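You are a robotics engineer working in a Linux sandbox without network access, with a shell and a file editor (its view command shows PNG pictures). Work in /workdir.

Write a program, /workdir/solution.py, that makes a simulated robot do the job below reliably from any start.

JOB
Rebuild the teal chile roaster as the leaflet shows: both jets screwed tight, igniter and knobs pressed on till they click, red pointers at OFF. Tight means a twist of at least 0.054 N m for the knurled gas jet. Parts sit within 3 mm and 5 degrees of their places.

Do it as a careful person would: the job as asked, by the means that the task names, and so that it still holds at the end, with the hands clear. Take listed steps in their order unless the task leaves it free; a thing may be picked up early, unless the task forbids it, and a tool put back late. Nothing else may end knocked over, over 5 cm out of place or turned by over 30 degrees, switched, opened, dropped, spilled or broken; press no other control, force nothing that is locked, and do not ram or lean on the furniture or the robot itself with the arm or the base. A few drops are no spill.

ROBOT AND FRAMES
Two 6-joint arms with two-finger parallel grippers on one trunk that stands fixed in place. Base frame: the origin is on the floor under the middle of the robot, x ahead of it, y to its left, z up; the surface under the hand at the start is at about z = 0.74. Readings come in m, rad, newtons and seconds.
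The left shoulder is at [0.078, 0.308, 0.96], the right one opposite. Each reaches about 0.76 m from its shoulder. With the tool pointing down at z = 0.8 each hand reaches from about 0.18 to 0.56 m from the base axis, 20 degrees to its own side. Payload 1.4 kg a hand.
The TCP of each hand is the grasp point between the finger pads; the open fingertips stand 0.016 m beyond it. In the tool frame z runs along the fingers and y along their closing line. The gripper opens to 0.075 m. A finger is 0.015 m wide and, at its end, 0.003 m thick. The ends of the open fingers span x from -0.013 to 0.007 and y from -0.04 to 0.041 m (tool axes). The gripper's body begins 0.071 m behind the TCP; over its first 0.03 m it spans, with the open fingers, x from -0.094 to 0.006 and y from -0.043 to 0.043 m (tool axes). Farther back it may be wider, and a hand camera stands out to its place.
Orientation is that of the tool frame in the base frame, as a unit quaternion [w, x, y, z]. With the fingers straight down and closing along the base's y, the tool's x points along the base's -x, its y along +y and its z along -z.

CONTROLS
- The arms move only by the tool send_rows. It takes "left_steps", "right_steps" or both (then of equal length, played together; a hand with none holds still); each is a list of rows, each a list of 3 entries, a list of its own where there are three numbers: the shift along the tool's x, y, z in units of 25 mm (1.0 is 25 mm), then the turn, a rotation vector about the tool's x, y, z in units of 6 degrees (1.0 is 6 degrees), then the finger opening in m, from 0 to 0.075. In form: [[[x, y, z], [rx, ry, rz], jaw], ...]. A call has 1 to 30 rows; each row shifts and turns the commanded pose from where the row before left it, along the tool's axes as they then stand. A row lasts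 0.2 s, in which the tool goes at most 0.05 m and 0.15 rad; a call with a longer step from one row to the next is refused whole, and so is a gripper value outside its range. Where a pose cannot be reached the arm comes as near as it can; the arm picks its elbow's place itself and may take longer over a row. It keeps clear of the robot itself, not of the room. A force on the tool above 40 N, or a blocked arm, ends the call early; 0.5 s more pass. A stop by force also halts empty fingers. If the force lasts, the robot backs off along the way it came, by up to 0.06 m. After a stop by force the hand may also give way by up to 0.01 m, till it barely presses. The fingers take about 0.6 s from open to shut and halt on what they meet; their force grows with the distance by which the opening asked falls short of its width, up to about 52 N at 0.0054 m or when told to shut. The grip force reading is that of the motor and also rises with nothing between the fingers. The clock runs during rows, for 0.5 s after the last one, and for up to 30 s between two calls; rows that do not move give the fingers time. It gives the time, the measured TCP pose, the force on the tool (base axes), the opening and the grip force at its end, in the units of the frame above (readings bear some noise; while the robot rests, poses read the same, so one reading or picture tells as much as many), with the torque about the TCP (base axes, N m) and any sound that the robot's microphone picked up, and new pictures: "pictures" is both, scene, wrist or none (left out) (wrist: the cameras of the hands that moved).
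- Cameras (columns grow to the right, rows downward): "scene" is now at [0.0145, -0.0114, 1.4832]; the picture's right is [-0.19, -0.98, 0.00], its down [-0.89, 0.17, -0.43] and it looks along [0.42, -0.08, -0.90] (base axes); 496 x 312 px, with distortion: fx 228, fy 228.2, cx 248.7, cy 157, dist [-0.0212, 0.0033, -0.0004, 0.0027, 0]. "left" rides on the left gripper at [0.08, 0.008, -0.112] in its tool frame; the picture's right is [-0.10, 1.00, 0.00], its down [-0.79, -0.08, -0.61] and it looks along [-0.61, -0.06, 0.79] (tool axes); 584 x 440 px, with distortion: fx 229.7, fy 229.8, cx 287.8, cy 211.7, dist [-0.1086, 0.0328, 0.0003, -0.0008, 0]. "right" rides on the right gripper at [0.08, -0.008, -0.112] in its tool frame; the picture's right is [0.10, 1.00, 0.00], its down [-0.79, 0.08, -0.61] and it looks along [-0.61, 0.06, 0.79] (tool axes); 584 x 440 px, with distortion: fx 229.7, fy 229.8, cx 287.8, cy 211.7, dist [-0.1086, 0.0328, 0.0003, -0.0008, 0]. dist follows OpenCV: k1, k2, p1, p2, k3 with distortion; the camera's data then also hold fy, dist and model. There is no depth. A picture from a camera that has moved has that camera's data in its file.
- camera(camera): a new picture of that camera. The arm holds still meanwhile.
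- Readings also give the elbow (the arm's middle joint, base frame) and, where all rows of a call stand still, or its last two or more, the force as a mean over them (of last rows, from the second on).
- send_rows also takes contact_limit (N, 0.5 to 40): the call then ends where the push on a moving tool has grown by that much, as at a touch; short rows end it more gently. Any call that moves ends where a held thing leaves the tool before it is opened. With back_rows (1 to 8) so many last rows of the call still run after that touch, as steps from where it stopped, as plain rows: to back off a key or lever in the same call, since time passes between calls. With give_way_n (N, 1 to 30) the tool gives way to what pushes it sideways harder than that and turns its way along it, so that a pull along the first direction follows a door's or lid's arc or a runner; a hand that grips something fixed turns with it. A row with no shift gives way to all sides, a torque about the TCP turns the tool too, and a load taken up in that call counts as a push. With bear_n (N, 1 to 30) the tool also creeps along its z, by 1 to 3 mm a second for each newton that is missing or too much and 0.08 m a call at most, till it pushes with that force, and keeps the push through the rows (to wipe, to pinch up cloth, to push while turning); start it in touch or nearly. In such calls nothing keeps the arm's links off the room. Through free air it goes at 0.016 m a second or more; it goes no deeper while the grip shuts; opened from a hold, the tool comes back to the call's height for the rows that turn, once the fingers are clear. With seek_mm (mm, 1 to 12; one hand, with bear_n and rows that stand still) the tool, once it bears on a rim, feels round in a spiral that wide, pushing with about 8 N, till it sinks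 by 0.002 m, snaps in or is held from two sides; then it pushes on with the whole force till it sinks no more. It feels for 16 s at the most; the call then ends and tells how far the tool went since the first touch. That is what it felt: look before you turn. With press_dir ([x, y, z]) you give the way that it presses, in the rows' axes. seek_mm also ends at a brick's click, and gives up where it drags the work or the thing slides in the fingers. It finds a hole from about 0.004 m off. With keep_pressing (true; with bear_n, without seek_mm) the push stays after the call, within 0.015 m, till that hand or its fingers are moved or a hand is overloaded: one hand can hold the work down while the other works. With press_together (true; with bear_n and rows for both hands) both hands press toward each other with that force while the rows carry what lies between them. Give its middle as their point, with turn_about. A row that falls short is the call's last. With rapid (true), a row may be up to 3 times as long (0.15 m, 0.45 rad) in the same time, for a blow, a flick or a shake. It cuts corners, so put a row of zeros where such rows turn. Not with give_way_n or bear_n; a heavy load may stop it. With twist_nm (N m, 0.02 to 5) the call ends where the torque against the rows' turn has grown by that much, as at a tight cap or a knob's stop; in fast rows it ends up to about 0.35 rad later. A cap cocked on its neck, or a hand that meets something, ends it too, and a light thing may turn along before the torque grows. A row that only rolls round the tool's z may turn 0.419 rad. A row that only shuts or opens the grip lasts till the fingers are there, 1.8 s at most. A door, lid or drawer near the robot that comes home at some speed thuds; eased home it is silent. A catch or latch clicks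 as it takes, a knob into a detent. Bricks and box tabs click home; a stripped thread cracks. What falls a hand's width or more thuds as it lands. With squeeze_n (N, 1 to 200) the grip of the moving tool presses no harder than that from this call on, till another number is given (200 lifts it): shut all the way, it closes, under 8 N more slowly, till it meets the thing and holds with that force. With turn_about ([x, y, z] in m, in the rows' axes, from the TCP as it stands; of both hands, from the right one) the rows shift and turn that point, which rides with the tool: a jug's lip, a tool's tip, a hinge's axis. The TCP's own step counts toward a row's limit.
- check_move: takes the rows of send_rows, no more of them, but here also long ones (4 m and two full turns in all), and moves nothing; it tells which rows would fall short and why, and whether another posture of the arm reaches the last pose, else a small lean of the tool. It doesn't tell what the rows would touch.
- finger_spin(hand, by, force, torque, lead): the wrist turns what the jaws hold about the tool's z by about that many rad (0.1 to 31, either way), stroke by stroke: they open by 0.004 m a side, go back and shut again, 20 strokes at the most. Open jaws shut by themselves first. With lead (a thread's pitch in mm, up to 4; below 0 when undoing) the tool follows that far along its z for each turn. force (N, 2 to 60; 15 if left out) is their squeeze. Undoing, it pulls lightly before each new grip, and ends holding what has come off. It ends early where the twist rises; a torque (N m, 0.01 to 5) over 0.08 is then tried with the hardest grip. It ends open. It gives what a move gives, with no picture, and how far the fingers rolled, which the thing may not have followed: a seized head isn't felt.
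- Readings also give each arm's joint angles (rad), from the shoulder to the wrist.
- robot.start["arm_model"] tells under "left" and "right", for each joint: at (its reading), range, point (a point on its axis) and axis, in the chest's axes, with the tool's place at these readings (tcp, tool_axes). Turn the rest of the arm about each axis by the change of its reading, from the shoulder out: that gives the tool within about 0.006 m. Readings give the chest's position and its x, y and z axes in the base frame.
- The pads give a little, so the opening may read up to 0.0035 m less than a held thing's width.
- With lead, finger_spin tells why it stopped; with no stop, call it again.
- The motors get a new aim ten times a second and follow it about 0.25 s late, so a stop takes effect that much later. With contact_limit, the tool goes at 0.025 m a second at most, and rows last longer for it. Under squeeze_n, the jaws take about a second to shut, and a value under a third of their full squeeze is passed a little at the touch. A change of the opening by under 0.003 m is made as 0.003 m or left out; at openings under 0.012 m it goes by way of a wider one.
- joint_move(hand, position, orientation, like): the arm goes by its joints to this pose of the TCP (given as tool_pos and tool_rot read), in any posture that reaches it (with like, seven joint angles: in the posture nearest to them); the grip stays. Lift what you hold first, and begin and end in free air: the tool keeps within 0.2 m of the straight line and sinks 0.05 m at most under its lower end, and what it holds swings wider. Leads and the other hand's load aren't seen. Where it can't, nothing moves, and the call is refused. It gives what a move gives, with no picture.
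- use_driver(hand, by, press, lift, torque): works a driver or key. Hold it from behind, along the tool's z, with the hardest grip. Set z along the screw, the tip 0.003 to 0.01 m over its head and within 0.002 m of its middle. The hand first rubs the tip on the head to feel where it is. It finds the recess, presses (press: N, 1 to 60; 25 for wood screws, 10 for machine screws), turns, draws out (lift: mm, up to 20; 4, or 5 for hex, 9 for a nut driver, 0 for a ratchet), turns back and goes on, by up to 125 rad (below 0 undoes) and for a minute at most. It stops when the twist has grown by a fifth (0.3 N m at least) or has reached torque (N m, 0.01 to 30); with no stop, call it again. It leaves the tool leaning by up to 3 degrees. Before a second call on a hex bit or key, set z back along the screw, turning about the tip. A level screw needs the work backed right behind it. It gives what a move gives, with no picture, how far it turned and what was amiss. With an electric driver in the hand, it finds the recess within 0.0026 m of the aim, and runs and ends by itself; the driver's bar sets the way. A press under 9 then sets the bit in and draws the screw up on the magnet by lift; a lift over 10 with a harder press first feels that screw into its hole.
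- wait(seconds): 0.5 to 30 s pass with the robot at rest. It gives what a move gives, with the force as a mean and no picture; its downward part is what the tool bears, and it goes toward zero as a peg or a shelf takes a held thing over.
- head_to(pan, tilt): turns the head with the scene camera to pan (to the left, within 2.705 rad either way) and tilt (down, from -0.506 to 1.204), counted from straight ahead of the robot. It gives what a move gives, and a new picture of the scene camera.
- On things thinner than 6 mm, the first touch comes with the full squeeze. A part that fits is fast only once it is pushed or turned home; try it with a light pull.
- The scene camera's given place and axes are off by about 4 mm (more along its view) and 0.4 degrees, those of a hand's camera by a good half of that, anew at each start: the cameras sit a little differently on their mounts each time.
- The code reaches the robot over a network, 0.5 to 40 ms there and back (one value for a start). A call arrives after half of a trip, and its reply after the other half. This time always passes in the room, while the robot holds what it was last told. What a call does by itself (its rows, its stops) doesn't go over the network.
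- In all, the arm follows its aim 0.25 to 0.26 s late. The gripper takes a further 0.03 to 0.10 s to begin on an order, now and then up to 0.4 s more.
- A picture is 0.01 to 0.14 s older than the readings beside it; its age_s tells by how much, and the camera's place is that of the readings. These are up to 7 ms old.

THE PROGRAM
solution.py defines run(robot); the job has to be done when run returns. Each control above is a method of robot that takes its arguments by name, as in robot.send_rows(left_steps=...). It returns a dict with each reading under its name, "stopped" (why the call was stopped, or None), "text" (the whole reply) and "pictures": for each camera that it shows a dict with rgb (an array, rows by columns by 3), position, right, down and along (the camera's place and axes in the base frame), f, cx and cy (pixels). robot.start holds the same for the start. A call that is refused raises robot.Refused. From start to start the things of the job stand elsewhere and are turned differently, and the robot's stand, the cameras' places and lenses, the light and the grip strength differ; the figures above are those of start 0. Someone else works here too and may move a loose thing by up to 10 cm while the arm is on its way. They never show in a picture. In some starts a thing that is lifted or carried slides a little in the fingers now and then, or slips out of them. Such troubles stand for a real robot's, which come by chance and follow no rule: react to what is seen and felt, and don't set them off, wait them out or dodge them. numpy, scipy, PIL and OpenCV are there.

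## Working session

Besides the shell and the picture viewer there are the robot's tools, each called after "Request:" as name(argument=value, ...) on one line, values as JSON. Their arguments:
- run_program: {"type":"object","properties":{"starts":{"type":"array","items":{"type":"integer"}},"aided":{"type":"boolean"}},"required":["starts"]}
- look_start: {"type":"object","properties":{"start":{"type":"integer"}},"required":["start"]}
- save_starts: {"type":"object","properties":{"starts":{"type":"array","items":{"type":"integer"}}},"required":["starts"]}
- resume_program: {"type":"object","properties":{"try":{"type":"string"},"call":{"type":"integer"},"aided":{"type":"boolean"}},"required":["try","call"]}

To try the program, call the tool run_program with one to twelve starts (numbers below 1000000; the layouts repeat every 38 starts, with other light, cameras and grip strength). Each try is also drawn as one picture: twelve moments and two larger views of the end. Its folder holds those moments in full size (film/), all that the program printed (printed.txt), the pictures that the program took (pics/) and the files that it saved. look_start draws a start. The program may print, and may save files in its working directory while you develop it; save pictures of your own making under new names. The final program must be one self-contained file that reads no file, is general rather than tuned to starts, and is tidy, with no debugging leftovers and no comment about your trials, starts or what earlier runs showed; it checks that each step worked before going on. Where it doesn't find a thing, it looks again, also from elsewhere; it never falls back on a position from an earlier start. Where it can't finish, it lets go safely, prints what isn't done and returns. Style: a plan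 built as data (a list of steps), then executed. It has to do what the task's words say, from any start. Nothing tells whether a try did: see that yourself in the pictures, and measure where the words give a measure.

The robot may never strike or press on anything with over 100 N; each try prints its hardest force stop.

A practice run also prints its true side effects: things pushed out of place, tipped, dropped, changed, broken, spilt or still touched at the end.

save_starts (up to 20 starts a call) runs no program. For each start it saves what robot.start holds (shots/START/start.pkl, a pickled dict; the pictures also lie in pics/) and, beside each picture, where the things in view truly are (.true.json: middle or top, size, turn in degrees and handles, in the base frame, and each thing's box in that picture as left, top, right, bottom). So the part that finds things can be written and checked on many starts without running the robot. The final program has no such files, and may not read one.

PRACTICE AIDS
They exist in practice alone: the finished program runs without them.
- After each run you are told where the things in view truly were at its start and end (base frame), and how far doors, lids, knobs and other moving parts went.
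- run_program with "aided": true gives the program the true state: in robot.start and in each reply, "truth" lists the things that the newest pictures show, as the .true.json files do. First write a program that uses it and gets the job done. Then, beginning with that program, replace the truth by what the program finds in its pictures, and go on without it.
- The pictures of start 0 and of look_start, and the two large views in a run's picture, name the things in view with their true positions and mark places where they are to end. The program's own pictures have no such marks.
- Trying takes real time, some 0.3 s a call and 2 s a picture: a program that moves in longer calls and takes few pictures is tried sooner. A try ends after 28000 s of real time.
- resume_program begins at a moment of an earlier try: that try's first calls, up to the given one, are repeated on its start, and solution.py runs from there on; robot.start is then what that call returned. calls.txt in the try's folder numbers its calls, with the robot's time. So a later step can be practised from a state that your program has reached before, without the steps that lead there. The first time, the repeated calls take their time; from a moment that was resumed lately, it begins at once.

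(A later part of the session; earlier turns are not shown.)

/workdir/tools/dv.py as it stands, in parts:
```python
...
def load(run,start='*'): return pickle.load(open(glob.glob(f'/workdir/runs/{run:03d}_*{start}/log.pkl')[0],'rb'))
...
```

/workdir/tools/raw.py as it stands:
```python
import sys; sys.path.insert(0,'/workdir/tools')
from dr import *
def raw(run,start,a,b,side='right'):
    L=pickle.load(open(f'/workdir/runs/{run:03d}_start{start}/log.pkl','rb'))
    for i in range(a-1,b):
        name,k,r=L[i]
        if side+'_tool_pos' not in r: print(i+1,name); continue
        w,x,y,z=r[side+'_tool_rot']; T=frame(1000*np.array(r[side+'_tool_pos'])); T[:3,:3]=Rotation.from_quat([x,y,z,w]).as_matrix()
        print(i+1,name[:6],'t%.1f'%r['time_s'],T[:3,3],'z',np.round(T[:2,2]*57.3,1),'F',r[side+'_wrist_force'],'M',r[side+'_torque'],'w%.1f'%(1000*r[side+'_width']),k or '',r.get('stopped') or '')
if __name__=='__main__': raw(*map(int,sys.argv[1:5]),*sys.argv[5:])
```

```bash
cd /workdir; python tools/lg.py 46 22 2 712 760 | grep -v "sight" | cut -c1-230; python tools/lg.py 46 22 0 | grep -A0 "#695" | sed 's/<USED joint_move it found no way there; nothing moved>/J/g; s/#[0-9]*OOR #[0-9]*J//g' | tr -s ' ' | cut -c1-500;  grep -h "out of reach" runs/046_*/log.txt | sed 's/.*(row [0-9]*: //; s/; short.*//' | sort | uniq -c
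```

```text
##### 046_start22
#713 load pan support (294.3 43.6 827.2 | yaw -53.9 tilt 1.0) s0.72 n32 (0.6 0.0 1.3 | -0.0 0.2 0.0) | err [-3.9 1.6 -0.2] rel [-0.5 0.8 -0.2] true [-57. 69.3 27.5] tilt 1 dyaw 1.1
#715 poised (0.2 0.4 20.4 | -0.1 -0.1 -0.0) [0. 0.] w7.5 bend 1.30
#722 lowered (0.0 -0.6 -0.6 | -0.1 0.2 0.0) -0.61 w7.5 bend 1.35
#725 route 4.98 left (292.0 31.9 801.0 | yaw -53.8 tilt 0.0) (293.6 29.8 841.2 | yaw -53.8 tilt 5.0)
#729 again pan support (292.7 33.4 801.1 | yaw -55.1 tilt 0.3) s0.88 n136 | err [-4.2 2.7 0.6] rel [-0.9 1.7 0.6] true [-57.1 57.2 0.5] tilt 0 dyaw -1.1
#731 reached (0.3 0.5 -1.1 | 0.2 0.0 -0.1)
#732 gripped 7.50 7.60 (-0.5 0.0 -0.9 | 0.0 0.2 -0.1)
#733 station 3.19 True (434.2 10.5 801.0 | yaw -143.9 tilt 0.0)
#740 ** send_rows right hand out of reach, approached as far as the arm can: row 3 (row 3: the arm would meet the other arm; short by 0.018 m and 0.017 rad)
#741 load pan support (431.4 10.2 825.8 | yaw -143.7 tilt 0.9) s0.93 n28 (-0.2 -0.0 -0.7 | 0.0 0.1 -0.0) | err [-1.6 2.5 0.5] rel [1.9 1.9 0.5] true [54.5 55.6 25.5] tilt 1 dyaw 0.3
#742 ** send_rows left hand out of reach, approached as far as the arm can: row 3 (row 3: the arm would meet the other arm; short by 0.009 m and 0.017 rad)
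#743 REFUSED joint_move it found no way there; nothing moved
#744 ** send_rows left hand out of reach, approached as far as the arm can: row 2 (row 2: the arm would meet the other arm; short by 0.004 m and 0.017 rad)
#745 REFUSED joint_move it found no way there; nothing moved
#746 ** send_rows left hand out of reach, approached as far as the arm can: row 2 (row 2: the arm would meet the other arm; short by 0.006 m and 0.017 rad)
#747 REFUSED joint_move it found no way there; nothing moved
#748 ** send_rows left hand out of reach, approached as far as the arm can: row 2 (row 2: the arm would meet the other arm; short by 0.004 m and 0.017 rad)
#749 REFUSED joint_move it found no way there; nothing moved
#749 poised (-2.0 0.8 24.5 | 0.3 0.7 0.2) [0. 0.] w7.5 bend 0.91
#750 ** send_rows left hand out of reach, approached as far as the arm can: row 2 (row 2: the arm would meet the other arm; short by 0.005 m and 0.017 rad)
#751 REFUSED joint_move it found no way there; nothing moved
#752 ** send_rows left hand out of reach, approached as far as the arm can: row 1 (row 1: the arm would meet the other arm; short by 0.004 m and 0.0 rad)
#753 REFUSED joint_move it found no way there; nothing moved
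#753 lowered (-2.0 0.7 24.5 | 0.3 0.7 0.2) 24.53 w7.5 bend 0.91
#754 ** send_rows left hand out of reach, approached as far as the arm can: row 2 (row 2: the arm would meet the other arm; short by 0.006 m and 0.035 rad)
#755 REFUSED joint_move it found no way there; nothing moved
#756 ** send_rows left hand out of reach, approached as far as the arm can: row 2 (row 2: the arm would meet the other arm; short by 0.005 m and 0.017 rad)
#757 REFUSED joint_move it found no way there; nothing moved
#758 ** send_rows left hand out of reach, approached as far as the arm can: row 2 (row 2: the arm would meet the other arm; short by 0.006 m and 0.017 rad)
#759 REFUSED joint_move it found no way there; nothing moved
#760 ** send_rows left hand out of reach, approached as far as the arm can: row 2 (row 2: the arm would meet the other arm; short by 0.006 m and 0.017 rad)
#695 t1255 left pan support: R36 via l.72 d-0.6 L5 #740OOR l.93 #743J d24.5 d24.5 d24.5 d24.5 d21.4 #811J #813J d20.9 d20.9 l.51 d15.7 d16.2 d15.8 d16.2 d0.1 i.91 i.93 [0.9 0.8 -1.8] 0.35 1.02 T[-0.9 -1.2 -0.5] 0
      5 joint 4 at its end (1 is at the shoulder)
     62 the arm would meet the other arm
    114 the arm would meet the robot's body
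```

```bash
cd /workdir; python tools/raw.py 46 22 733 744 right | cut -c1-150; python tools/raw.py 46 22 736 743 left | cut -c1-150; sed -n 733,745p runs/046_start22/calls.txt | cut -c1-200; python - <<'E'
import pickle
L=pickle.load(open('/workdir/runs/046_start22/log.pkl','rb'))
for i in range(735,743):
    r=L[i][2]; print(i+1,L[i][0],r.get('right_joint angles'),r.get('right_elbow'),r.get('left_elbow'))
E
```

```text
733 send_r t1332.4 [ 235.7 -454.8  961.1] z [ 9.5 -9.2] F [0.4, -0.5, 0.2] M [-0.01, -0.01, 0.0] w24.4  
734 send_r t1336.5 [ 235.6 -454.8  961.1] z [ 9.5 -9.2] F [0.0, -0.6, 0.9] M [0.0, 0.05, -0.04] w24.4  
735 send_r t1338.7 [ 235.6 -454.8  961.1] z [ 9.5 -9.2] F [1.6, -1.0, 0.2] M [0.01, 0.03, 0.03] w24.4  
736 camera
737 send_r t1342.4 [ 433.9 -109.8  906.6] z [ 3.4 49.4] F [0.8, -1.5, -0.1] M [-0.08, 0.03, -0.01] w75.1  
738 send_r t1343.2 [ 434.  -109.9  906.4] z [ 3.4 49.4] F [-1.6, -0.7, -0.6] M [-0.03, -0.03, -0.03] w75.1  
739 camera
740 send_r t1344.7 [ 430.7 -113.6  950.8] z [ 4.9 49.2] F [-0.3, -0.1, -1.0] M [0.04, -0.01, 0.02] w75.1  
741 joint_ t1345.4 [ 430.7 -113.1  950.6] z [ 4.8 49.3] F [0.2, 0.4, -0.1] M [-0.01, -0.02, -0.01] w75.1 {'hand': 'right', 'position': [0.4307, -0.113
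742 send_r t1346.5 [ 430.7 -113.1  950.7] z [ 4.8 49.3] F [-0.6, 0.3, -0.8] M [-0.02, 0.0, 0.01] w75.1  
743 send_r t1347.5 [ 430.7 -113.1  950.7] z [ 4.8 49.3] F [-1.0, 1.0, -0.3] M [-0.02, -0.04, -0.01] w75.1  
744 send_r t1348.4 [ 430.7 -113.1  950.7] z [ 4.8 49.3] F [-1.1, -0.2, 0.1] M [0.0, -0.01, 0.0] w75.1  
736 camera
737 send_r t1342.4 [430.7   6.9 863. ] z [2.8 2. ] F [-0.2, 0.2, -1.0] M [0.03, 0.02, 0.0] w7.5  
738 send_r t1343.2 [430.7   6.9 863. ] z [2.8 2. ] F [-0.5, -0.3, -1.2] M [0.01, -0.03, 0.0] w7.5  
739 camera
740 send_r t1344.7 [430.7   6.9 863.1] z [2.8 2. ] F [0.2, -0.2, -1.4] M [-0.02, 0.0, -0.03] w7.5  
741 joint_ t1345.4 [430.7   6.9 863.1] z [2.8 2. ] F [-0.7, 0.3, -1.0] M [0.01, -0.02, 0.0] w7.5 {'hand': 'right', 'position': [0.4307, -0.1136, 0.950
742 send_r t1346.5 [431.    7.1 863. ] z [2.8 2. ] F [-1.2, 0.6, -0.6] M [0.0, 0.04, 0.02] w7.5  
743 send_r t1347.5 [431.    7.1 863. ] z [2.8 2. ] F [-0.5, 1.0, -0.9] M [0.03, 0.01, 0.0] w7.5  
733 1332.4 s send_rows
734 1336.5 s send_rows
735 1338.7 s send_rows
736 1338.7 s camera
737 1342.4 s send_rows
738 1343.2 s send_rows
739 1343.2 s camera
740 1344.7 s send_rows
741 1345.4 s joint_move
742 1346.5 s send_rows
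743 1347.5 s send_rows
744 1348.4 s send_rows
745 1349.4 s send_rows
736 camera None None None
737 send_rows [0.117, 0.571, 0.0, 1.709, 0.553, 0.555, 0.164] [0.2219, -0.2812, 1.1821] [0.211, 0.15, 1.1411]
738 send_rows [0.117, 0.572, 0.0, 1.709, 0.553, 0.557, 0.164] [0.2219, -0.2812, 1.1821] [0.211, 0.15, 1.1411]
739 camera None None None
740 send_rows [0.11, 0.469, 0.0, 1.676, 0.658, 0.565, 0.173] [0.1979, -0.2849, 1.196] [0.211, 0.15, 1.1411]
741 joint_move [0.112, 0.469, 0.0, 1.676, 0.654, 0.565, 0.173] [0.199, -0.2839, 1.1951] [0.211, 0.15, 1.1411]
742 send_rows [0.112, 0.469, 0.0, 1.676, 0.654, 0.565, 0.173] [0.1982, -0.284, 1.195] [0.211, 0.15, 1.1411]
743 send_rows [0.112, 0.469, 0.0, 1.676, 0.654, 0.565, 0.173] [0.1982, -0.284, 1.195] [0.211, 0.15, 1.1411]
```

```bash
cd /workdir; python tools/lg.py 46 10 2 0 761 | grep -E "small flame cover|#6[4-9].*(route|gripp|reach)|#7.*(route|gripp|reach)" | cut -c1-210 | tail -42
```

```text
#654 stock small flame cover (410.8 -77.0 818.1 | yaw 0.0 tilt 5.1) s0.42 n43 1.06 | err [-118.8 -331.7 72.1] tilt 0
#654 stock small flame cover (413.2 -77.1 816.3 | yaw -0.0 tilt 0.0) s0.33 n46 0.91 | err [-116.9 -332.1 70.3] tilt 0
#662 stock small flame cover (413.2 -86.2 798.5 | yaw -0.1 tilt 8.0) s0.64 n18 1.51 | err [-116.4 -340.4 52.4] tilt 0
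#662 stock small flame cover (278.9 46.2 795.9 | yaw -0.0 tilt 2.2) s0.52 n33 1.27 | err [-251.3 -208.6 49.9] tilt 0
#662 route 32.77 right (413.2 -86.2 798.5 | yaw -0.1 tilt 8.0) (409.9 -92.2 817.1 | yaw 61.1 tilt 47.0)
#665 again small flame cover (412.3 -86.8 797.2 | yaw -0.8 tilt 12.4) s0.38 n60 | err [-116.3 -342. 51.1] tilt 0
#671 reached (1.9 1.5 3.3 | 0.6 -0.5 0.4)
#672 gripped 38.00 42.60 (4.3 -0.2 2.9 | 0.1 -1.2 -0.4)
#678 stock small flame cover (390.0 -57.5 799.3 | yaw -0.0 tilt 3.4) s0.40 n43 1.02 | err [-140.3 -312.2 53.2] tilt 0
#682 stock small flame cover (421.1 -83.6 797.0 | yaw 0.1 tilt 11.1) s0.45 n55 1.27 | err [-107.7 -339. 50.9] tilt 0
#682 stock small flame cover (425.0 -84.0 799.6 | yaw -0.0 tilt 1.7) s0.34 n59 1.17 | err [-105.2 -338.8 53.6] tilt 0
#682 stock small flame cover (412.6 11.0 801.9 | yaw 0.0 tilt 5.0) s0.46 n57 1.04 | err [-117. -243.8 55.8] tilt 0
#682 stock small flame cover (442.7 30.1 799.3 | yaw 0.0 tilt 0.0) s0.32 n81 0.89 | err [ -87.4 -224.9 53.3] tilt 0
#694 stock small flame cover (278.6 46.9 795.7 | yaw -0.0 tilt 1.2) s0.47 n32 1.24 | err [-251.6 -208.1 49.7] tilt 0
#694 route 193.83 right (278.6 46.9 795.7 | yaw -0.0 tilt 1.2) (277.6 49.4 814.9 | yaw 128.3 tilt 5.5)
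#697 again small flame cover (280.0 48.2 797.0 | yaw -0.1 tilt 4.6) s0.36 n74 | err [-250.6 -206.5 50.9] tilt 0
#703 reached (0.0 0.4 3.2 | 0.0 -0.2 0.1)
#704 gripped 29.40 42.60 (6.5 2.1 3.1 | 0.0 -0.5 3.9)
#714 stock small flame cover (275.8 -73.6 799.5 | yaw -0.0 tilt 4.5) s0.36 n56 0.89 | err [-254.3 -329.1 53.5] tilt 0
#717 stock small flame cover (275.2 -69.4 799.9 | yaw 0.3 tilt 7.8) s0.70 n29 1.34 | err [-254.1 -324. 53.9] tilt 0
#717 stock small flame cover (276.9 -74.0 799.6 | yaw 0.0 tilt 9.7) s0.59 n33 0.50 | err [-252.6 -328. 53.5] tilt 0
#717 stock small flame cover (271.1 -54.8 799.3 | yaw 0.0 tilt 0.0) s0.34 n29 0.32 | err [-259.1 -309.8 53.3] tilt 0
#717 stock small flame cover (271.1 -54.9 799.3 | yaw -0.0 tilt 0.0) s0.33 n29 0.31 | err [-259. -309.9 53.3] tilt 0
#717 route 1.17 left (275.2 -69.4 799.9 | yaw 0.3 tilt 7.8) (276.3 -69.2 819.0 | yaw -168.2 tilt 7.8)
#720 again small flame cover (279.1 -65.4 800.6 | yaw 0.1 tilt 11.2) s0.38 n54 | err [-249.6 -320.3 54.5] tilt 0
#720 TROUBLE the small flame cover is not where it was
#730 stock small flame cover (431.4 53.6 793.7 | yaw -0.0 tilt 2.6) s0.32 n28 0.57 | err [ -98.6 -201.1 47.7] tilt 0
#734 stock small flame cover (413.9 -86.0 799.5 | yaw 0.1 tilt 4.4) s0.62 n19 1.36 | err [-116.2 -340.5 53.4] tilt 0
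#734 stock small flame cover (277.0 47.6 795.9 | yaw 0.0 tilt 3.6) s0.41 n31 1.17 | err [-252.8 -207.7 49.9] tilt 0
#734 route 0.66 right (413.9 -86.0 799.5 | yaw 0.1 tilt 4.4) (414.4 -86.0 818.5 | yaw -107.7 tilt 4.4)
#737 again small flame cover (407.9 -86.4 794.5 | yaw 0.1 tilt 2.8) s0.39 n59 | err [-122. -341.1 48.5] tilt 0
#737 TROUBLE the small flame cover is not where it was
#742 stock small flame cover (438.8 -68.8 799.4 | yaw 0.0 tilt 0.0) s0.35 n60 0.87 | err [ -91.3 -323.8 53.4] tilt 0
#746 stock small flame cover (424.1 -87.1 798.9 | yaw -0.2 tilt 7.9) s0.36 n57 1.18 | err [-106.9 -341.7 52.8] tilt 0
#746 stock small flame cover (409.2 12.9 800.2 | yaw -0.0 tilt 1.2) s0.37 n52 0.92 | err [-121.1 -242.1 54.2] tilt 0
#754 stock small flame cover (275.2 -77.6 799.2 | yaw 0.2 tilt 4.2) s0.40 n59 0.84 | err [-254.7 -333.1 53.2] tilt 0
#758 stock small flame cover (278.1 48.8 796.6 | yaw -0.0 tilt 8.4) s0.59 n30 1.38 | err [-251. -206.5 50.5] tilt 0
#758 stock small flame cover (414.2 -85.1 799.6 | yaw -0.1 tilt 9.2) s0.74 n20 1.34 | err [-114.9 -339.6 53.6] tilt 0
#758 route 194.58 right (278.1 48.8 796.6 | yaw -0.0 tilt 8.4) (277.7 49.9 816.3 | yaw 46.5 tilt 3.2)
#761 again small flame cover (277.3 44.7 799.2 | yaw 0.1 tilt 0.0) s0.33 n62 | err [-252.8 -210.3 53.2] tilt 0
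#761 TROUBLE the small flame cover is not where it was
#761 TROUBLE GIVEN UP Trouble('the small flame cover is not where it was')
```

```bash
cd /workdir; python tools/lg.py 46 23 2 625 840 | grep -E "small flame cover|route|gripp|reach|TROU" | cut -c1-210 | head -42;  python tools/lg.py 46 0 2 0 585 | grep -E "small flame cover|#5[3-8].*(route|gripp|reach|TROU)" | cut -c1-210 | head -32
```

```text
#625 ===== seat_part set on the small flame cover real 1088 cpu 71
#625 route 9.38 left (557.9 140.6 746.0 | yaw 0.0 tilt 0.0) (554.1 141.6 766.2 | yaw -15.0 tilt 25.0)
#628 again small flame cover (556.3 140.4 745.8 | yaw -0.1 tilt 0.5) s0.92 n91 | err [ 0.1 4.5 -0.2] tilt 0
#634 reached (-1.5 1.2 -1.6 | 0.1 0.3 0.1)
#635 gripped 42.80 42.60 (-1.6 1.1 -1.2 | 0.1 0.3 0.1)
#639 load small flame cover (234.9 -124.8 862.3 | yaw -61.7 tilt 1.9) s0.97 n62 (0.5 -0.1 0.5 | 0.4 -2.1 -0.3) | err [0.9 3.5 3.2] rel [ 1.1 -2.2 3.2] true [84.5 24.7 59. ] tilt 1
#655 inspect small flame cover (320.3 -107.1 847.4 | yaw -61.5 tilt 3.4) s0.64 n34 | err [ 2.5 -1.2 3.4] rel [-0.9 3.1 3.4] true [ 1.3 -0.2 44. ] tilt 0
#658 inspect small flame cover (319.9 -106.4 848.0 | yaw -61.6 tilt 3.2) s0.46 n48 | err [ 2.1 -0.6 4. ] rel [-0.4 2.6 4. ] true [ 1.3 -0.2 44. ] tilt 0
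#658 TROUBLE the small flame cover does not sit right
#660 route 0.48 right (319.9 -106.4 848.0 | yaw -61.6 tilt 3.2) (321.3 -108.6 866.9 | yaw -44.3 tilt 3.2)
#664 again small flame cover (322.2 -108.3 836.9 | yaw -61.6 tilt 4.3) s0.81 n38 | err [ 3.6 -2.1 -7.1] rel [-2. 4. -7.1] true [ 1.3 -0.2 44. ] tilt 0
#669 reached (-0.7 1.3 5.9 | 0.5 -0.2 0.2)
#669 TROUBLE something is in the fingers' way
#674 stock small flame cover (375.9 -171.6 816.2 | yaw -0.0 tilt 0.1) s0.34 n40 0.67 | err [ 57.8 -65.6 -27.8] rel [-58. 65.9 -27.8] true [ 1.3 -0.2 44. ] tilt 0
#677 stock small flame cover (380.4 -182.2 799.3 | yaw -0.0 tilt 4.9) s0.30 n37 1.08 | err [ 62.4 -75.6 -44.8] rel [-62.6 75.7 -44.8] true [ 1.3 -0.2 44. ] tilt 0
#681 stock small flame cover (227.9 -170.5 797.6 | yaw -0.1 tilt 12.6) s0.38 n31 1.01 | err [-90.8 -65.9 -46.5] rel [ 90.8 70.4 -46.5] true [ 1.3 -0.2 44. ] tilt 0
#685 stock small flame cover (360.4 -146.6 801.4 | yaw -0.1 tilt 2.7) s0.35 n41 0.86 | err [ 42.3 -40.3 -42.6] rel [-42.1 41. -42.6] true [ 1.3 -0.2 44. ] tilt 0
#689 stock small flame cover (371.4 -60.2 800.9 | yaw -0.0 tilt 2.8) s0.37 n41 1.14 | err [ 53.4 46.1 -43.1] rel [-50.7 -45.7 -43.1] true [ 1.3 -0.2 44. ] tilt 0
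#689 stock small flame cover (369.4 -72.4 801.6 | yaw -0.0 tilt 4.1) s0.31 n40 0.90 | err [ 51. 33.9 -42.5] rel [-48.7 -33.4 -42.5] true [ 1.3 -0.2 44. ] tilt 0
#693 stock small flame cover (378.0 -183.5 800.3 | yaw 0.0 tilt 3.5) s0.36 n31 1.16 | err [ 59.5 -77.3 -43.7] rel [-60.7 77.7 -43.7] true [ 1.3 -0.2 44. ] tilt 0
#693 stock small flame cover (386.3 -188.6 801.4 | yaw -0.0 tilt 3.1) s0.33 n31 1.04 | err [ 68.4 -82.3 -42.7] rel [-69.7 82.4 -42.7] true [ 1.3 -0.2 44. ] tilt 0
#709 stock small flame cover (658.9 -286.4 740.0 | yaw -0.0 tilt 0.0) s0.49 n48 0.58 | err [ 340.8 -180.4 -104. ] rel [-344.8 172.3 -104. ] true [ 1.3 -0.2 44. ] tilt 0
#709 stock small flame cover (651.2 -287.8 740.0 | yaw -0.0 tilt 0.0) s0.40 n39 0.52 | err [ 333.1 -181.8 -104. ] rel [-337.2 173.8 -104. ] true [ 1.3 -0.2 44. ] tilt 0
#717 stock small flame cover (389.1 -198.1 799.8 | yaw -0.0 tilt 2.5) s0.45 n24 1.13 | err [ 71.2 -92.3 -44.2] rel [-72.9 92. -44.2] true [ 1.3 -0.2 44. ] tilt 0
#717 stock small flame cover (390.3 -200.6 799.5 | yaw -0.0 tilt 0.0) s0.39 n26 1.08 | err [ 72.2 -94.6 -44.5] rel [-73.9 94.3 -44.5] true [ 1.3 -0.2 44. ] tilt 0
#724 stock small flame cover (153.8 549.5 740.1 | yaw 0.1 tilt 0.0) s0.39 n23 0.46 | err [-164.3 655.5 -103.9] rel [ 184.9 -648.5 -103.9] true [ 1.3 -0.2 44. ] tilt 0
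#724 stock small flame cover (154.1 538.3 740.2 | yaw 0.2 tilt 0.0) s0.36 n22 0.40 | err [-164. 644.3 -103.8] rel [ 184.2 -637.3 -103.8] true [ 1.3 -0.2 44. ] tilt 0
#730 TROUBLE no small flame cover is to be found
#737 stock small flame cover (381.6 -182.5 801.3 | yaw 0.0 tilt 4.3) s0.36 n44 1.01 | err [ 63.9 -76.8 -42.8] rel [-64.8 76.6 -42.8] true [ 1.3 -0.2 44. ] tilt 0
#737 stock small flame cover (385.5 -182.1 801.0 | yaw 0.0 tilt 2.4) s0.37 n47 0.96 | err [ 67.1 -76.2 -43. ] rel [-68.1 75.9 -43. ] true [ 1.3 -0.2 44. ] tilt 0
#737 stock small flame cover (243.1 -198.4 800.4 | yaw -0.1 tilt 5.3) s0.34 n58 0.79 | err [-75.2 -93. -43.7] rel [ 73.8 96.8 -43.7] true [ 1.3 -0.2 44. ] tilt 0
#741 stock small flame cover (237.6 -4.6 799.2 | yaw -0.0 tilt 0.0) s0.36 n68 1.01 | err [-80.5 101.4 -44.8] rel [ 84.6 -97.3 -44.8] true [ 1.3 -0.2 44. ] tilt 0
#741 stock small flame cover (153.7 45.0 740.0 | yaw 0.1 tilt 0.0) s0.31 n42 0.84 | err [-164.4 151. -104. ] rel [ 169.9 -144.5 -104. ] true [ 1.3 -0.2 44. ] tilt 0
#749 stock small flame cover (371.4 -59.1 800.9 | yaw -0.0 tilt 0.5) s0.39 n43 1.11 | err [ 53.3 46.9 -43.1] rel [-51.1 -46.6 -43.1] true [ 1.3 -0.2 44. ] tilt 0
#749 stock small flame cover (370.2 -71.3 798.9 | yaw 0.0 tilt 3.5) s0.31 n39 0.95 | err [ 51.7 34.8 -45.1] rel [-49.9 -34.5 -45.1] true [ 1.3 -0.2 44. ] tilt 0
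#753 stock small flame cover (377.8 -182.3 801.6 | yaw 0.0 tilt 4.4) s0.49 n32 1.22 | err [ 59.5 -76.8 -42.4] rel [-61. 76.9 -42.4] true [ 1.3 -0.2 44. ] tilt 0
#753 stock small flame cover (386.9 -189.1 800.8 | yaw -0.0 tilt 11.0) s0.50 n34 0.50 | err [ 69.1 -81.8 -43.3] rel [-70.8 81.6 -43.3] true [ 1.3 -0.2 44. ] tilt 0
#753 route 0.66 right (377.8 -182.3 801.6 | yaw 0.0 tilt 4.4) (378.3 -184.7 820.5 | yaw -179.9 tilt 4.4)
#756 again small flame cover (378.6 -178.6 801.3 | yaw -0.1 tilt 4.8) s0.42 n74 | err [ 60.3 -72.1 -42.7] rel [-61.6 72.2 -42.7] true [ 1.3 -0.2 44. ] tilt 0
#762 reached (-0.5 -0.7 0.1 | 0.1 0.1 -0.1)
#763 gripped 18.00 42.60 (4.7 3.6 0.5 | 1.0 -1.0 -0.9)
#763 TROUBLE the fingers did not close on the part
#86 stock small flame cover (270.6 -126.7 795.6 | yaw -0.1 tilt 10.2) s0.70 n27 1.48 | err [-132.7 -355.7 55.5] tilt 0
#86 stock small flame cover (274.6 -131.3 800.0 | yaw -0.0 tilt 11.3) s0.64 n36 0.64 | err [-128.8 -360.7 59.8] tilt 0
#86 stock small flame cover (273.2 -130.7 798.3 | yaw -0.1 tilt 10.6) s0.63 n30 0.63 | err [-130.2 -359.6 58.2] tilt 0
#86 stock small flame cover (271.2 -131.0 799.3 | yaw -0.0 tilt 0.0) s0.50 n32 0.50 | err [-130.9 -360. 59.3] tilt 0
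#532 ===== seat_part set on the small flame cover real 897 cpu 41
#532 route 434.86 left (270.6 -126.7 795.6 | yaw -0.1 tilt 10.2) (268.6 -125.9 815.7 | yaw -73.4 tilt 7.7)
#532 TROUBLE the small flame cover lies where no hand can take it
#538 stock small flame cover (282.7 20.2 800.1 | yaw -0.1 tilt 4.4) s0.33 n43 1.05 | err [-119.1 -209.2 60.1] tilt 0
#538 stock small flame cover (289.5 15.2 801.3 | yaw -0.0 tilt 2.5) s0.34 n34 0.98 | err [-112.8 -213.5 61.3] tilt 0
#541 stock small flame cover (401.1 -128.1 800.1 | yaw 0.1 tilt 11.5) s0.61 n39 1.44 | err [ 0.1 -356.2 59.9] tilt 0
#541 stock small flame cover (279.6 17.3 797.4 | yaw -0.0 tilt 5.9) s0.55 n33 1.27 | err [-122.6 -212.5 57.4] tilt 0
#541 route 25.26 right (401.1 -128.1 800.1 | yaw 0.1 tilt 11.5) (399.8 -133.1 819.6 | yaw 70.9 tilt 39.3)
#544 again small flame cover (402.8 -129.0 797.0 | yaw -0.3 tilt 12.6) s0.41 n54 | err [ 2.1 -357.4 56.9] tilt 0
#549 reached (2.5 0.9 3.4 | 0.4 -0.7 0.2)
#550 gripped 38.90 42.60 (2.9 0.3 2.7 | -0.1 -0.8 0.2)
#550 TROUBLE the fingers did not close on the part
#556 stock small flame cover (425.9 -4.8 798.9 | yaw 0.0 tilt 1.8) s0.57 n27 1.34 | err [ 23.7 -233.6 58.9] tilt 0
#556 stock small flame cover (425.3 -6.7 801.0 | yaw -0.0 tilt 3.4) s0.54 n28 0.53 | err [ 23.3 -235.3 60.9] tilt 0
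#556 stock small flame cover (417.8 -2.2 798.4 | yaw 0.1 tilt 4.2) s0.48 n28 0.48 | err [ 16. -231.6 58.4] tilt 0
#556 route 1.90 left (425.9 -4.8 798.9 | yaw 0.0 tilt 1.8) (426.5 -2.9 817.8 | yaw 155.7 tilt 1.8)
#560 again small flame cover (426.1 -3.1 798.7 | yaw 0.3 tilt 10.4) s0.23 n55 | err [ 22.8 -231.9 58.6] tilt 0
#560 TROUBLE the small flame cover is not where it was
#566 stock small flame cover (409.7 -46.5 797.4 | yaw 0.0 tilt 4.9) s0.35 n57 0.99 | err [ 8.2 -275.6 57.4] tilt 0
#566 stock small flame cover (406.0 -53.5 799.1 | yaw -0.0 tilt 1.5) s0.30 n50 0.96 | err [ 3.8 -282.6 59.1] tilt 0
#570 stock small flame cover (414.9 -112.5 799.6 | yaw 0.0 tilt 1.8) s0.43 n26 1.16 | err [ 13. -341.4 59.6] tilt 0
#577 stock small flame cover (273.6 -128.0 799.3 | yaw 0.0 tilt 0.0) s0.60 n37 1.09 | err [-128.5 -357. 59.3] tilt 0
#577 stock small flame cover (273.6 -128.0 799.3 | yaw 0.0 tilt 0.0) s0.60 n37 1.09 | err [-128.5 -357. 59.3] tilt 0
#577 stock small flame cover (281.2 -121.6 797.2 | yaw 0.2 tilt 18.5) s0.51 n36 0.96 | err [-120.2 -348.5 56.9] tilt 0
#581 stock small flame cover (402.2 234.5 739.9 | yaw -0.0 tilt 0.1) s1.00 n70 1.99 | err [ 0.1 5.5 -0.1] tilt 0
#581 stock small flame cover (402.3 234.5 739.9 | yaw 0.1 tilt 0.1) s1.00 n70 0.99 | err [ 0.1 5.5 -0.1] tilt 0
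#581 stock small flame cover (402.3 234.5 739.9 | yaw 0.0 tilt 0.1) s1.00 n70 0.99 | err [ 0.1 5.5 -0.1] tilt 0
#581 stock small flame cover (402.3 234.5 739.9 | yaw -0.0 tilt 0.1) s1.00 n70 0.99 | err [ 0.1 5.5 -0.1] tilt 0
```

```bash
cd /workdir; cat tools/t_insp.py; python tools/lg.py 46 33 1 463 530 | cut -c1-200; python tools/lg.py 46 32 1 526 615 | cut -c1-200
```

```text
import sys; sys.path.insert(0,'/workdir/tools')
from dims import *
HEIGHT={'gas jet':16,'igniter':32,'burner body':43,'large flame ring':14,'large flame cover':12,'small flame ring':14,'small flame cover':14,'pan support':77,'gas knob':28,'roasting screen':36}
def mid(k): m=middle(k).copy(); m[2]=HEIGHT[k.name]/2; return m
def pairs(name,runs):
    d=gather(name,runs); out=[]
    for a,b in zip(d,d[1:]):
        if a[3].split('#')[0]==b[3].split('#')[0] and 0<int(b[3].split('#')[1])-int(a[3].split('#')[1])<=4: out.append((a,b))
    return out
def trial(pair,rng,reaches,size=1.0):
    k=pair[0][4]; off=np.r_[rng.normal(0,1.2,2),rng.normal(0,1.5),np.radians(rng.normal(0,2,2)),0]*size; doubt=spread(3,3,4,5); sc=[]
    for s,p,yaw,tag,_ in pair:
        T=at(*p,yaw)@frame(-mid(k)); guess=nudge(T,off)
        fit=best_nearby(lambda start: fit_edges(s,k,guess,doubt,reaches,start),guess); sc.append(fit.score)
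        if fit.score>0.4: off=twist(fit.pose,T); doubt=inv(inv(doubt)+fit.information/4)+spread(0.4,0.4,0.4,0.4)
    return [norm(off[:2]),off[2],np.degrees(norm(off[3:5])),min(sc)]
if __name__=='__main__':
  for k in KINDS:
    P=pairs(k.name,eval(sys.argv[1]))[:8]
    if not P: continue
    for sat,reaches in eval(sys.argv[2]):
        core.SAT=sat; rng=np.random.default_rng(0); E=np.array([trial(p,rng,reaches) for p in P for _ in range(max(2,12//len(P)))])
        print('%-18s'%k.name,len(P),sat,reaches,'lat %.1f/%.1f z %.1f+-%.1f/%.1f tilt %.1f/%.1f score %.2f/%.2f'%(E[:,0].mean(),E[:,0].max(),E[:,1].mean(),E[:,1].std(),abs(E[:,1]).max(),E[:,2].mean(),E[:,2].max(),E[:,3].mean(),E[:,3].min()),flush=True)
##### 046_start33
#463 inspect burner body s0.80 n188 | err [-4. -0.7 -1. ] rel [-0.3 0.3 -1. ] true [-0.7 0.6 0.5] tilt 0 dyaw -0.1
#463 confirm [-0.8 1. -0.5] 0.67 0.82
#463 verdict True True [-0.6 0.6 0.5] 0
#463 ===== seat_part set on the large flame ring real 809 cpu 44
#463 route 102.95 left (698.4 368.1 738.9 | yaw 0.1 tilt 0.7) (714.5 323.3 759.2 | yaw 31.5 tilt 49.9)
#466 again large flame ring s0.75 n217 | err [-0.6 0.5 0.7] tilt 0
#472 gripped 21.00 19.20 (-1.5 0.3 -5.1 | -0.1 0.2 -0.1)
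#476 load large flame ring s0.80 n225 (0.9 -0.1 -1.3 | -0.6 0.7 -0.7) | err [-2.8 -0.4 1.1] rel [-1.3 -0. 1.1] true [ 2.2 -5.4 42. ] tilt 1
#480 poised (-0.3 0.0 9.6 | -0.1 0.2 0.0) [0. 0.] w20.8 bend 2.23
#484 lowered (-0.7 0.4 3.7 | 0.6 -0.0 0.2) 3.69 w21.0 bend 2.24
#489 poised (-2.5 2.1 12.2 | 0.4 0.3 0.3) [ 1.2 -2.1] w21.0 bend 2.22
#493 lowered (-2.1 4.3 4.7 | 0.6 -0.0 -0.2) 4.70 w21.0 bend 2.22
#495 poised (1.2 -2.5 10.8 | -0.2 -0.2 -0.1) [-1.2 2.1] w21.0 bend 2.23
#499 lowered (1.0 -0.1 3.2 | 0.7 0.3 -0.2) 3.17 w20.8 bend 2.25
#504 poised (-3.2 0.5 9.8 | 0.0 0.2 0.0) [ 2.3 -0. ] w21.0 bend 2.22
#508 lowered (-1.8 0.5 3.6 | 0.5 -0.5 0.2) 3.56 w21.0 bend 2.23
#510 poised (2.3 -0.2 9.3 | 0.1 -0.1 -0.1) [-2.3 0. ] w21.0 bend 2.23
#513 lowered (2.2 0.8 3.1 | 0.3 0.4 -0.1) 3.10 w20.8 bend 2.25
#518 poised (1.2 3.0 10.0 | -0.1 0.2 0.2) [-1.1 -2.1] w21.0 bend 2.22
#522 lowered (2.3 2.1 3.1 | 0.1 0.0 -0.2) 3.15 w20.8 bend 2.24
#527 poised (-0.8 -0.3 9.8 | 0.1 0.1 -0.3) [1.1 2.1] w20.8 bend 2.23
##### 046_start32
#526 inspect burner body s0.58 n182 | err [-0.7 3.5 -0.9] rel [ 0.3 -0.4 -0.9] true [-0.6 -0.9 0.5] tilt 0 dyaw -1.5
#526 confirm [-0.3 -1.4 -0.4] 0.15 0.88
#526 verdict True True [-0.6 -0.9 0.5] 0
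#526 ===== seat_part set on the large flame ring real 1011 cpu 131
#526 route 29.50 left (701.7 431.9 746.0 | yaw -0.5 tilt 0.0) (681.0 389.3 766.8 | yaw -15.5 tilt 50.0)
#529 again large flame ring s0.87 n284 | err [0.6 8.8 1.3] tilt 0
#533 gripped 19.60 19.20 (-0.3 0.4 1.0 | -0.2 0.0 -0.3)
#537 load large flame ring s0.38 n224 (0.3 0.4 -0.5 | 0.7 2.5 -2.3) | err [-6.5 2.6 6. ] rel [-5.5 -1.1 6. ] true [ 3.6 0.5 38. ] tilt 10
#541 poised (1.1 0.7 12.8 | 0.3 -0.3 -0.3) [0. 0.] w18.5 bend 1.23
#546 lowered (1.7 0.8 3.6 | 0.1 -0.6 -0.0) 3.60 w18.5 bend 1.24
#551 poised (0.8 -0.1 8.4 | -0.5 0.3 0.1) [1.5 1.9] w18.2 bend 1.23
#554 lowered (1.3 0.7 4.7 | 0.1 0.0 -0.2) 4.67 w18.2 bend 1.24
#559 poised (-0.8 -1.0 8.1 | 0.2 0.3 0.1) [-1.5 -1.9] w18.2 bend 1.22
#562 lowered (-1.4 -1.9 5.0 | 0.3 -0.3 -0.4) 4.96 w18.2 bend 1.23
#567 poised (-0.2 2.9 9.4 | 0.0 0.1 0.1) [-0.9 2.2] w18.2 bend 1.24
#570 lowered (0.6 1.5 5.1 | -0.2 -0.2 -0.1) 5.12 w18.2 bend 1.25
#575 poised (0.3 -1.0 10.2 | 0.2 0.0 0.1) [ 0.9 -2.2] w18.2 bend 1.21
#579 lowered (0.8 -1.3 4.6 | 0.7 -0.3 -0.4) 4.64 w18.2 bend 1.22
#584 poised (3.5 -1.0 9.6 | 0.1 0.1 -0.1) [ 2.3 -0.3] w18.2 bend 1.21
#587 lowered (2.1 -0.1 5.3 | 0.3 -0.2 -0.3) 5.35 w18.2 bend 1.23
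#592 poised (-1.3 0.3 10.6 | 0.0 0.1 0.1) [-2.3 0.3] w18.2 bend 1.22
#595 lowered (-1.9 -0.8 4.8 | -0.2 -0.2 -0.3) 4.77 w18.2 bend 1.24
#599 load large flame ring s0.59 n270 (6.1 0.9 -3.0 | -1.3 5.7 -2.9) | err [-10.1 -0.5 1.5] rel [-9.4 -3.8 1.5] true [ 4.9 2.3 39. ] tilt 4
#601 poised (0.3 0.4 10.5 | 0.1 0.0 0.0) [0. 0.] w18.2 bend 1.23
#605 lowered (0.3 -2.2 2.0 | -0.5 -0.1 -0.1) 2.05 w18.2 bend 1.24
#611 inspect large flame ring s0.84 n245 | err [-0.6 3.6 -1.9] rel [ 0.5 -0.9 -1.9] true [11. 2.5 28. ] tilt 5
#614 inspect large flame ring s0.92 n251 | err [-0.8 4. -1.1] rel [ 0.3 -0.4 -1.1] true [11. 2.5 28. ] tilt 5
#614 confirm [10.7 1.9 3. ] 4.76 -0.19
#614 verdict False False [11. 2.5 4. ] 5
#614 TROUBLE the large flame ring does not sit right
```

```bash
cd /workdir; python tools/lg.py 46 32 1 91 275 | grep -E "jet|route|rake|gripp|TROU|station" | cut -c1-190 | head -24; python tools/lg.py 46 27 1 60 345 | grep -E "jet|route|rake|gripp|TROU|station|lowered" | cut -c1-190 | head -44
```

```text
#105 ===== seat_part screw in the left gas jet real 237 cpu 22
#105 route 0.62 right (422.4 -134.4 762.0 | yaw 0.6 tilt 0.0) (423.9 -134.4 781.5 | yaw 0.0 tilt 0.0)
#109 again gas jet s0.85 n28 | err [ 0.1 1.3 -0. ] tilt 0
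#115 gripped 14.00 13.70 (-1.0 0.6 -0.1 | 0.0 0.3 -0.1)
#119 load gas jet s0.75 n24 (0.3 0.3 0.3 | 0.0 -0.4 -0.0) | err [0.8 2.7 2.9] rel [ 2. -1.1 2.9] true [-0.5 21.3 14. ] tilt 1
#133 inspect gas jet s0.95 n41 | err [-2.1 4.3 0.4] rel [-0.7 0.7 0.4] true [ 0.6 22.1 3. ] tilt 0
#136 inspect gas jet s0.83 n46 | err [-1.6 3.7 -0.6] rel [-0.2 0.2 -0.6] true [ 0.6 22.1 3. ] tilt 0
#136 ===== screw screw in the left gas jet real 313 cpu 26
#145 gripped 13.70 13.70 (0.7 0.4 0.0 | 0.2 -0.3 0.1)
#241 ===== seat_part screw in the right gas jet real 496 cpu 27
#241 route 102.65 right (464.3 -137.6 769.3 | yaw 33.7 tilt 90.0) (469.6 -134.1 782.0 | yaw 33.7 tilt 5.0)
#241 rake 5.67 (462.7 -135.7 785.3 | yaw 0.0 tilt 0.0) (-37.6 18.6 0.0 | yaw 0.0 tilt 0.0)
#245 again gas jet s0.53 n39 | err [ 0.9 1.3 -0.8] tilt 0
#254 again gas jet s0.48 n41 | err [-0.5 0.6 -0.7] tilt 0
#254 route 102.48 right (422.6 -117.8 769.3 | yaw 42.5 tilt 90.0) (427.3 -113.5 782.0 | yaw 42.5 tilt 5.0)
#254 rake 2.29 (424.7 -118.6 785.3 | yaw 0.0 tilt 0.0) (28.4 -31.0 0.0 | yaw 0.0 tilt 0.0)
#257 again gas jet s0.67 n43 | err [-0.3 1.3 -0.8] tilt 0
#265 again gas jet s0.63 n31 | err [ 0.2 1.8 -0.8] tilt 0
#265 route 102.10 right (456.0 -140.3 769.3 | yaw 49.3 tilt 90.0) (460.9 -134.6 781.5 | yaw 0.0 tilt 0.0)
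#265 rake 4.07 (454.5 -138.4 785.3 | yaw 0.0 tilt 0.0) (-37.8 18.2 0.0 | yaw 0.0 tilt 0.0)
#268 again gas jet s0.71 n35 | err [-0.5 2. -0.8] tilt 0
#77 ===== seat_part screw in the left gas jet real 207 cpu 25
#77 route 117.10 right (472.8 -133.8 769.3 | yaw -149.7 tilt 90.0) (468.0 -136.6 782.0 | yaw 30.3 tilt 5.0)
#77 rake 7.81 (472.7 -136.1 786.4 | yaw 30.3 tilt 15.0) (21.2 -36.3 0.0 | yaw 0.0 tilt 0.0)
#81 again gas jet s0.67 n46 | err [-2.2 -3.3 -0.7] tilt 0
#89 again gas jet s0.13 n45 | err [ 16.3 -29.6 -1.5] tilt 0
#92 route 4.23 right (471.4 -148.2 762.0 | yaw 0.0 tilt 0.0) (470.7 -146.9 781.5 | yaw 90.0 tilt 0.0)
#95 again gas jet s0.92 n29 | err [ 0. -1.3 -0.2] tilt 0
#98 gripped 14.10 13.70 (-0.6 0.5 -0.0 | -0.1 0.1 -0.1)
#102 load gas jet s0.80 n32 (0.8 0.9 0.3 | 0.3 -0.2 0.1) | err [ 0.3 -0.3 -0.2] rel [ 1.7 -0.8 -0.2] true [-2.5 22.7 15. ] tilt 1
#109 lowered (-0.3 -1.5 0.0 | -0.3 -0.1 -0.0) 0.01 w14.1 bend 0.95
#116 inspect gas jet s0.95 n42 | err [-0.2 -0.2 -0.8] rel [ 1.3 -0.7 -0.8] true [-0.5 22.8 3. ] tilt 0
#119 inspect gas jet s0.67 n46 | err [-0.5 0.1 -0.5] rel [ 0.9 -0.5 -0.5] true [-0.5 22.8 3. ] tilt 0
#119 ===== screw screw in the left gas jet real 295 cpu 34
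#128 gripped 13.90 13.70 (-0.7 -0.0 0.8 | -0.0 -0.1 -0.0)
#226 ===== seat_part screw in the right gas jet real 472 cpu 35
#226 route 100.60 right (416.5 -131.0 769.3 | yaw -48.9 tilt 90.0) (421.4 -136.6 781.5 | yaw 0.0 tilt 0.0)
#226 rake 1.80 (417.6 -135.3 785.3 | yaw 0.0 tilt 0.0) (-31.6 -27.6 0.0 | yaw 0.0 tilt 0.0)
#230 again gas jet s0.50 n46 | err [ 1.9 -3.6 -0.8] tilt 0
#237 again gas jet s0.01 n44 | err [ 15. -35. 22.4] tilt 142
#240 route 0.15 right (377.1 -129.5 740.0 | yaw -0.0 tilt 0.0) (378.6 -129.5 759.5 | yaw 0.0 tilt 0.0)
#243 again gas jet s0.71 n41 | err [ 0.2 0.5 -0.6] tilt 142
#247 gripped 13.00 13.70 (0.8 -0.1 0.8 | 0.1 0.0 0.0)
#251 load gas jet s0.51 n19 (-2.5 0.2 -0.5 | -0.1 -0.4 0.0) | err [-3.5 1.6 1.3] rel [-2.3 0.1 1.3] true [ -2.9 -21.4 18. ] tilt 154
#258 lowered (2.9 3.5 3.8 | 0.8 -0.6 0.4) 3.83 w13.0 bend 1.14
#266 lowered (0.3 2.2 5.2 | 0.6 -0.4 0.1) 5.15 w13.0 bend 1.14
#275 lowered (4.3 0.6 3.0 | 0.3 -0.5 0.2) 3.00 w13.0 bend 1.13
#282 lowered (-0.8 0.7 5.2 | 0.3 -0.2 -0.2) 5.24 w13.0 bend 1.14
#290 lowered (3.2 2.8 3.7 | 0.6 -0.4 -0.2) 3.73 w13.0 bend 1.13
#298 lowered (2.1 4.1 3.7 | 0.6 -0.6 0.1) 3.68 w13.0 bend 1.13
#306 lowered (2.7 -1.4 4.4 | 0.3 -0.8 0.2) 4.37 w13.0 bend 1.16
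#310 load gas jet s0.38 n24 (3.7 0.2 0.8 | 0.0 0.3 -0.1) | err [-0.5 0.2 0.8] rel [ 0.7 -1.2 0.8] true [ 2.1 -23.2 18. ] tilt 154
#317 lowered (2.0 1.1 5.0 | 0.6 -0.6 0.3) 5.01 w13.0 bend 1.15
#325 lowered (-2.2 3.0 5.1 | 0.5 -0.3 -0.1) 5.10 w13.0 bend 1.14
#333 lowered (5.9 -1.4 -0.9 | 0.0 -0.3 -0.3) -0.93 w13.0 bend 1.13
#340 inspect gas jet s0.76 n37 | err [-1.5 1.5 5.8] rel [-0.4 0.2 5.8] true [ 10.2 -23.9 -1. ] tilt 142
#343 inspect gas jet s0.50 n46 | err [-0.3 0.2 2.4] rel [ 0.9 -1.2 2.4] true [ 10.2 -23.9 -1. ] tilt 142
#343 TROUBLE the gas jet does not sit right
#345 route 4.12 left (371.7 20.1 801.4 | yaw 147.9 tilt 0.9) (371.7 20.0 821.4 | yaw -56.2 tilt 5.8)
```

```bash
cd /workdir; cat > tools/hist.py <<'E'
"""hist.py run start name : how the true places of a kind changed"""
import sys,pickle
L=pickle.load(open(f'/workdir/runs/{int(sys.argv[1]):03d}_start{sys.argv[2]}/log.pkl','rb')); seen=[]; hi=int(sys.argv[4]) if len(sys.argv)>4 else 1e9
for i,(n,k,r) in enumerate(L):
    if i>hi: break
    for t in r.get('truth') or []:
        if sys.argv[3] in t['name']:
            v=[round(1000*c) for c in t['centre']]+[t['tilt']]
            if all(max(abs(a-b) for a,b in zip(v,w))>2 for w in seen): seen.append(v); print(' #%d'%(i+1),v,t['yaw'],end=';')
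print()
E
for s in 32 27 23 22; do python tools/hist.py 46 $s jet 300; python tools/hist.py 46 $s stand 300;python tools/hist.py 46 $s igniter 500; echo; done
```

```text
 #1 [422, -135, 770, 0] -90.0; #1 [468, -135, 770, 0] -90.0; #116 [421, -134, 785, 1] -90.0; #117 [344, 70, 827, 1] 67.0; #118 [342, 69, 822, 1] 68.0; #120 [339, 73, 818, 1] 68.0; #121 [343, 73, 819, 2] 68.0; #123 [342, 70, 816, 2] 68.0; #124 [343, 70, 811, 0] 66.0; #203 [343, 70, 808, 0] -77.0; #250 [465, -132, 770, 0] -91.0; #251 [432, -115, 770, 0] -95.0; #252 [429, -113, 770, 0] -94.0; #260 [425, -112, 772, 37] -90.0; #262 [461, -136, 770, 0] -77.0; #271 [458, -135, 770, 0] -77.0; #273 [423, -121, 770, 0] -86.0; #274 [419, -119, 770, 0] -85.0; #284 [451, -139, 770, 0] -100.0; #285 [455, -142, 770, 0] -101.0; #296 [420, -116, 770, 0] -104.0;
 #42 [445, -245, 751, 0] -90.0;
 #1 [497, -199, 746, 90] -96.0; #468 [504, -200, 746, 90] -5.0;

 #1 [422, -135, 770, 0] -90.0; #1 [468, -135, 770, 0] -90.0; #86 [472, -147, 770, 0] -108.0; #99 [472, -147, 786, 1] -108.0; #100 [362, 70, 827, 1] -65.0; #101 [361, 67, 823, 1] -65.0; #103 [361, 71, 821, 1] -64.0; #106 [363, 68, 819, 1] -65.0; #107 [362, 67, 815, 1] -65.0; #108 [363, 67, 811, 0] -65.0; #184 [363, 67, 808, 0] 148.0; #234 [378, -130, 747, 142] 110.0; #248 [375, -129, 763, 143] 109.0; #249 [362, 22, 830, 154] -102.0; #250 [359, 23, 826, 154] -101.0; #252 [365, 23, 819, 154] -100.0; #256 [366, 25, 815, 154] -100.0; #263 [361, 25, 819, 154] -101.0; #267 [362, 22, 822, 154] -101.0; #273 [369, 23, 814, 154] -101.0; #276 [366, 18, 819, 154] -101.0; #277 [362, 22, 818, 154] -101.0; #293 [364, 26, 819, 154] -101.0;
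 #38 [445, -245, 751, 0] -90.0;
 #1 [504, -165, 746, 90] -133.0; #445 [507, -169, 746, 90] -44.0; #446 [511, -172, 746, 90] -44.0; #458 [511, -173, 766, 90] -44.0; #459 [301, -194, 768, 90] 0.0; #462 [299, -194, 758, 91] -1.0; #463 [302, -194, 758, 91] -1.0; #466 [299, -195, 753, 90] -1.0; #467 [300, -195, 748, 90] -1.0; #480 [297, -194, 766, 91] 0.0; #481 [259, 49, 848, 2] 167.0; #482 [260, 49, 838, 2] 167.0; #483 [257, 49, 836, 2] 168.0; #485 [285, 51, 841, 2] 168.0; #488 [284, 49, 864, 2] 168.0; #489 [309, 43, 897, 61] -134.0; #492 [263, 52, 839, 2] 168.0; #497 [285, 50, 831, 2] 168.0; #500 [286, 51, 826, 1] 168.0;

 #1 [469, -299, 770, 0] -87.0; #1 [515, -297, 770, 0] -87.0; #107 [512, -298, 785, 0] -88.0; #108 [318, -129, 835, 1] 103.0; #109 [317, -128, 831, 0] 103.0; #111 [320, -128, 820, 1] 103.0; #115 [320, -129, 815, 1] 103.0; #116 [318, -128, 811, 0] 103.0; #193 [318, -128, 808, 0] -38.0; #238 [410, -311, 747, 90] -84.0; #255 [412, -313, 764, 90] -85.0; #256 [321, -84, 858, 124] -167.0; #257 [317, -75, 835, 129] -164.0; #258 [317, -75, 831, 129] -164.0; #260 [319, -81, 822, 129] -164.0; #261 [322, -82, 819, 130] -165.0; #263 [319, -81, 818, 129] -164.0; #265 [323, -79, 815, 130] -163.0; #274 [325, -78, 812, 131] -164.0; #276 [330, -78, 807, 90] -90.0; #296 [326, -82, 816, 89] -95.0; #297 [319, -81, 826, 90] 142.0; #298 [319, -83, 823, 90] 142.0; #300 [321, -83, 816, 90] 142.0;

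 #1 [435, -371, 746, 90] 143.0; #452 [435, -371, 767, 90] -118.0; #453 [387, -131, 859, 3] 143.0; #454 [385, -124, 839, 2] 145.0; #457 [395, -108, 838, 0] 146.0; #459 [395, -109, 831, 0] 146.0; #461 [394, -112, 831, 0] 145.0; #463 [394, -109, 828, 0] 146.0; #464 [394, -109, 825, 0] 146.0; #466 [393, -109, 818, 1] 146.0;

 #1 [472, -235, 770, 0] -90.0; #1 [518, -235, 770, 0] -90.0; #112 [517, -235, 782, 0] -96.0; #113 [360, -24, 830, 1] -104.0; #114 [358, -25, 826, 0] -105.0; #116 [359, -28, 820, 1] -105.0; #120 [360, -26, 816, 1] -105.0; #123 [358, -28, 823, 1] -105.0; #124 [359, -25, 820, 1] -105.0; #136 [360, -29, 816, 1] -105.0; #137 [359, -29, 811, 0] -105.0; #217 [359, -29, 808, 0] 102.0; #276 [472, -235, 785, 0] -90.0; #277 [355, -67, 831, 0] -99.0; #278 [353, -68, 825, 0] -99.0; #280 [354, -71, 820, 1] -99.0; #282 [354, -71, 816, 0] -99.0; #296 [352, -72, 811, 0] -99.0;

 #1 [495, -285, 769, 0] -90.0; #421 [494, -285, 788, 0] -90.0; #422 [263, -17, 842, 0] -99.0; #423 [263, -19, 839, 1] -99.0; #425 [282, -37, 838, 0] -99.0; #427 [282, -38, 830, 0] -99.0; #430 [283, -36, 826, 1] -99.0; #434 [284, -34, 830, 1] -99.0; #443 [282, -38, 822, 1] -99.0; #444 [282, -38, 818, 1] -99.0;
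```

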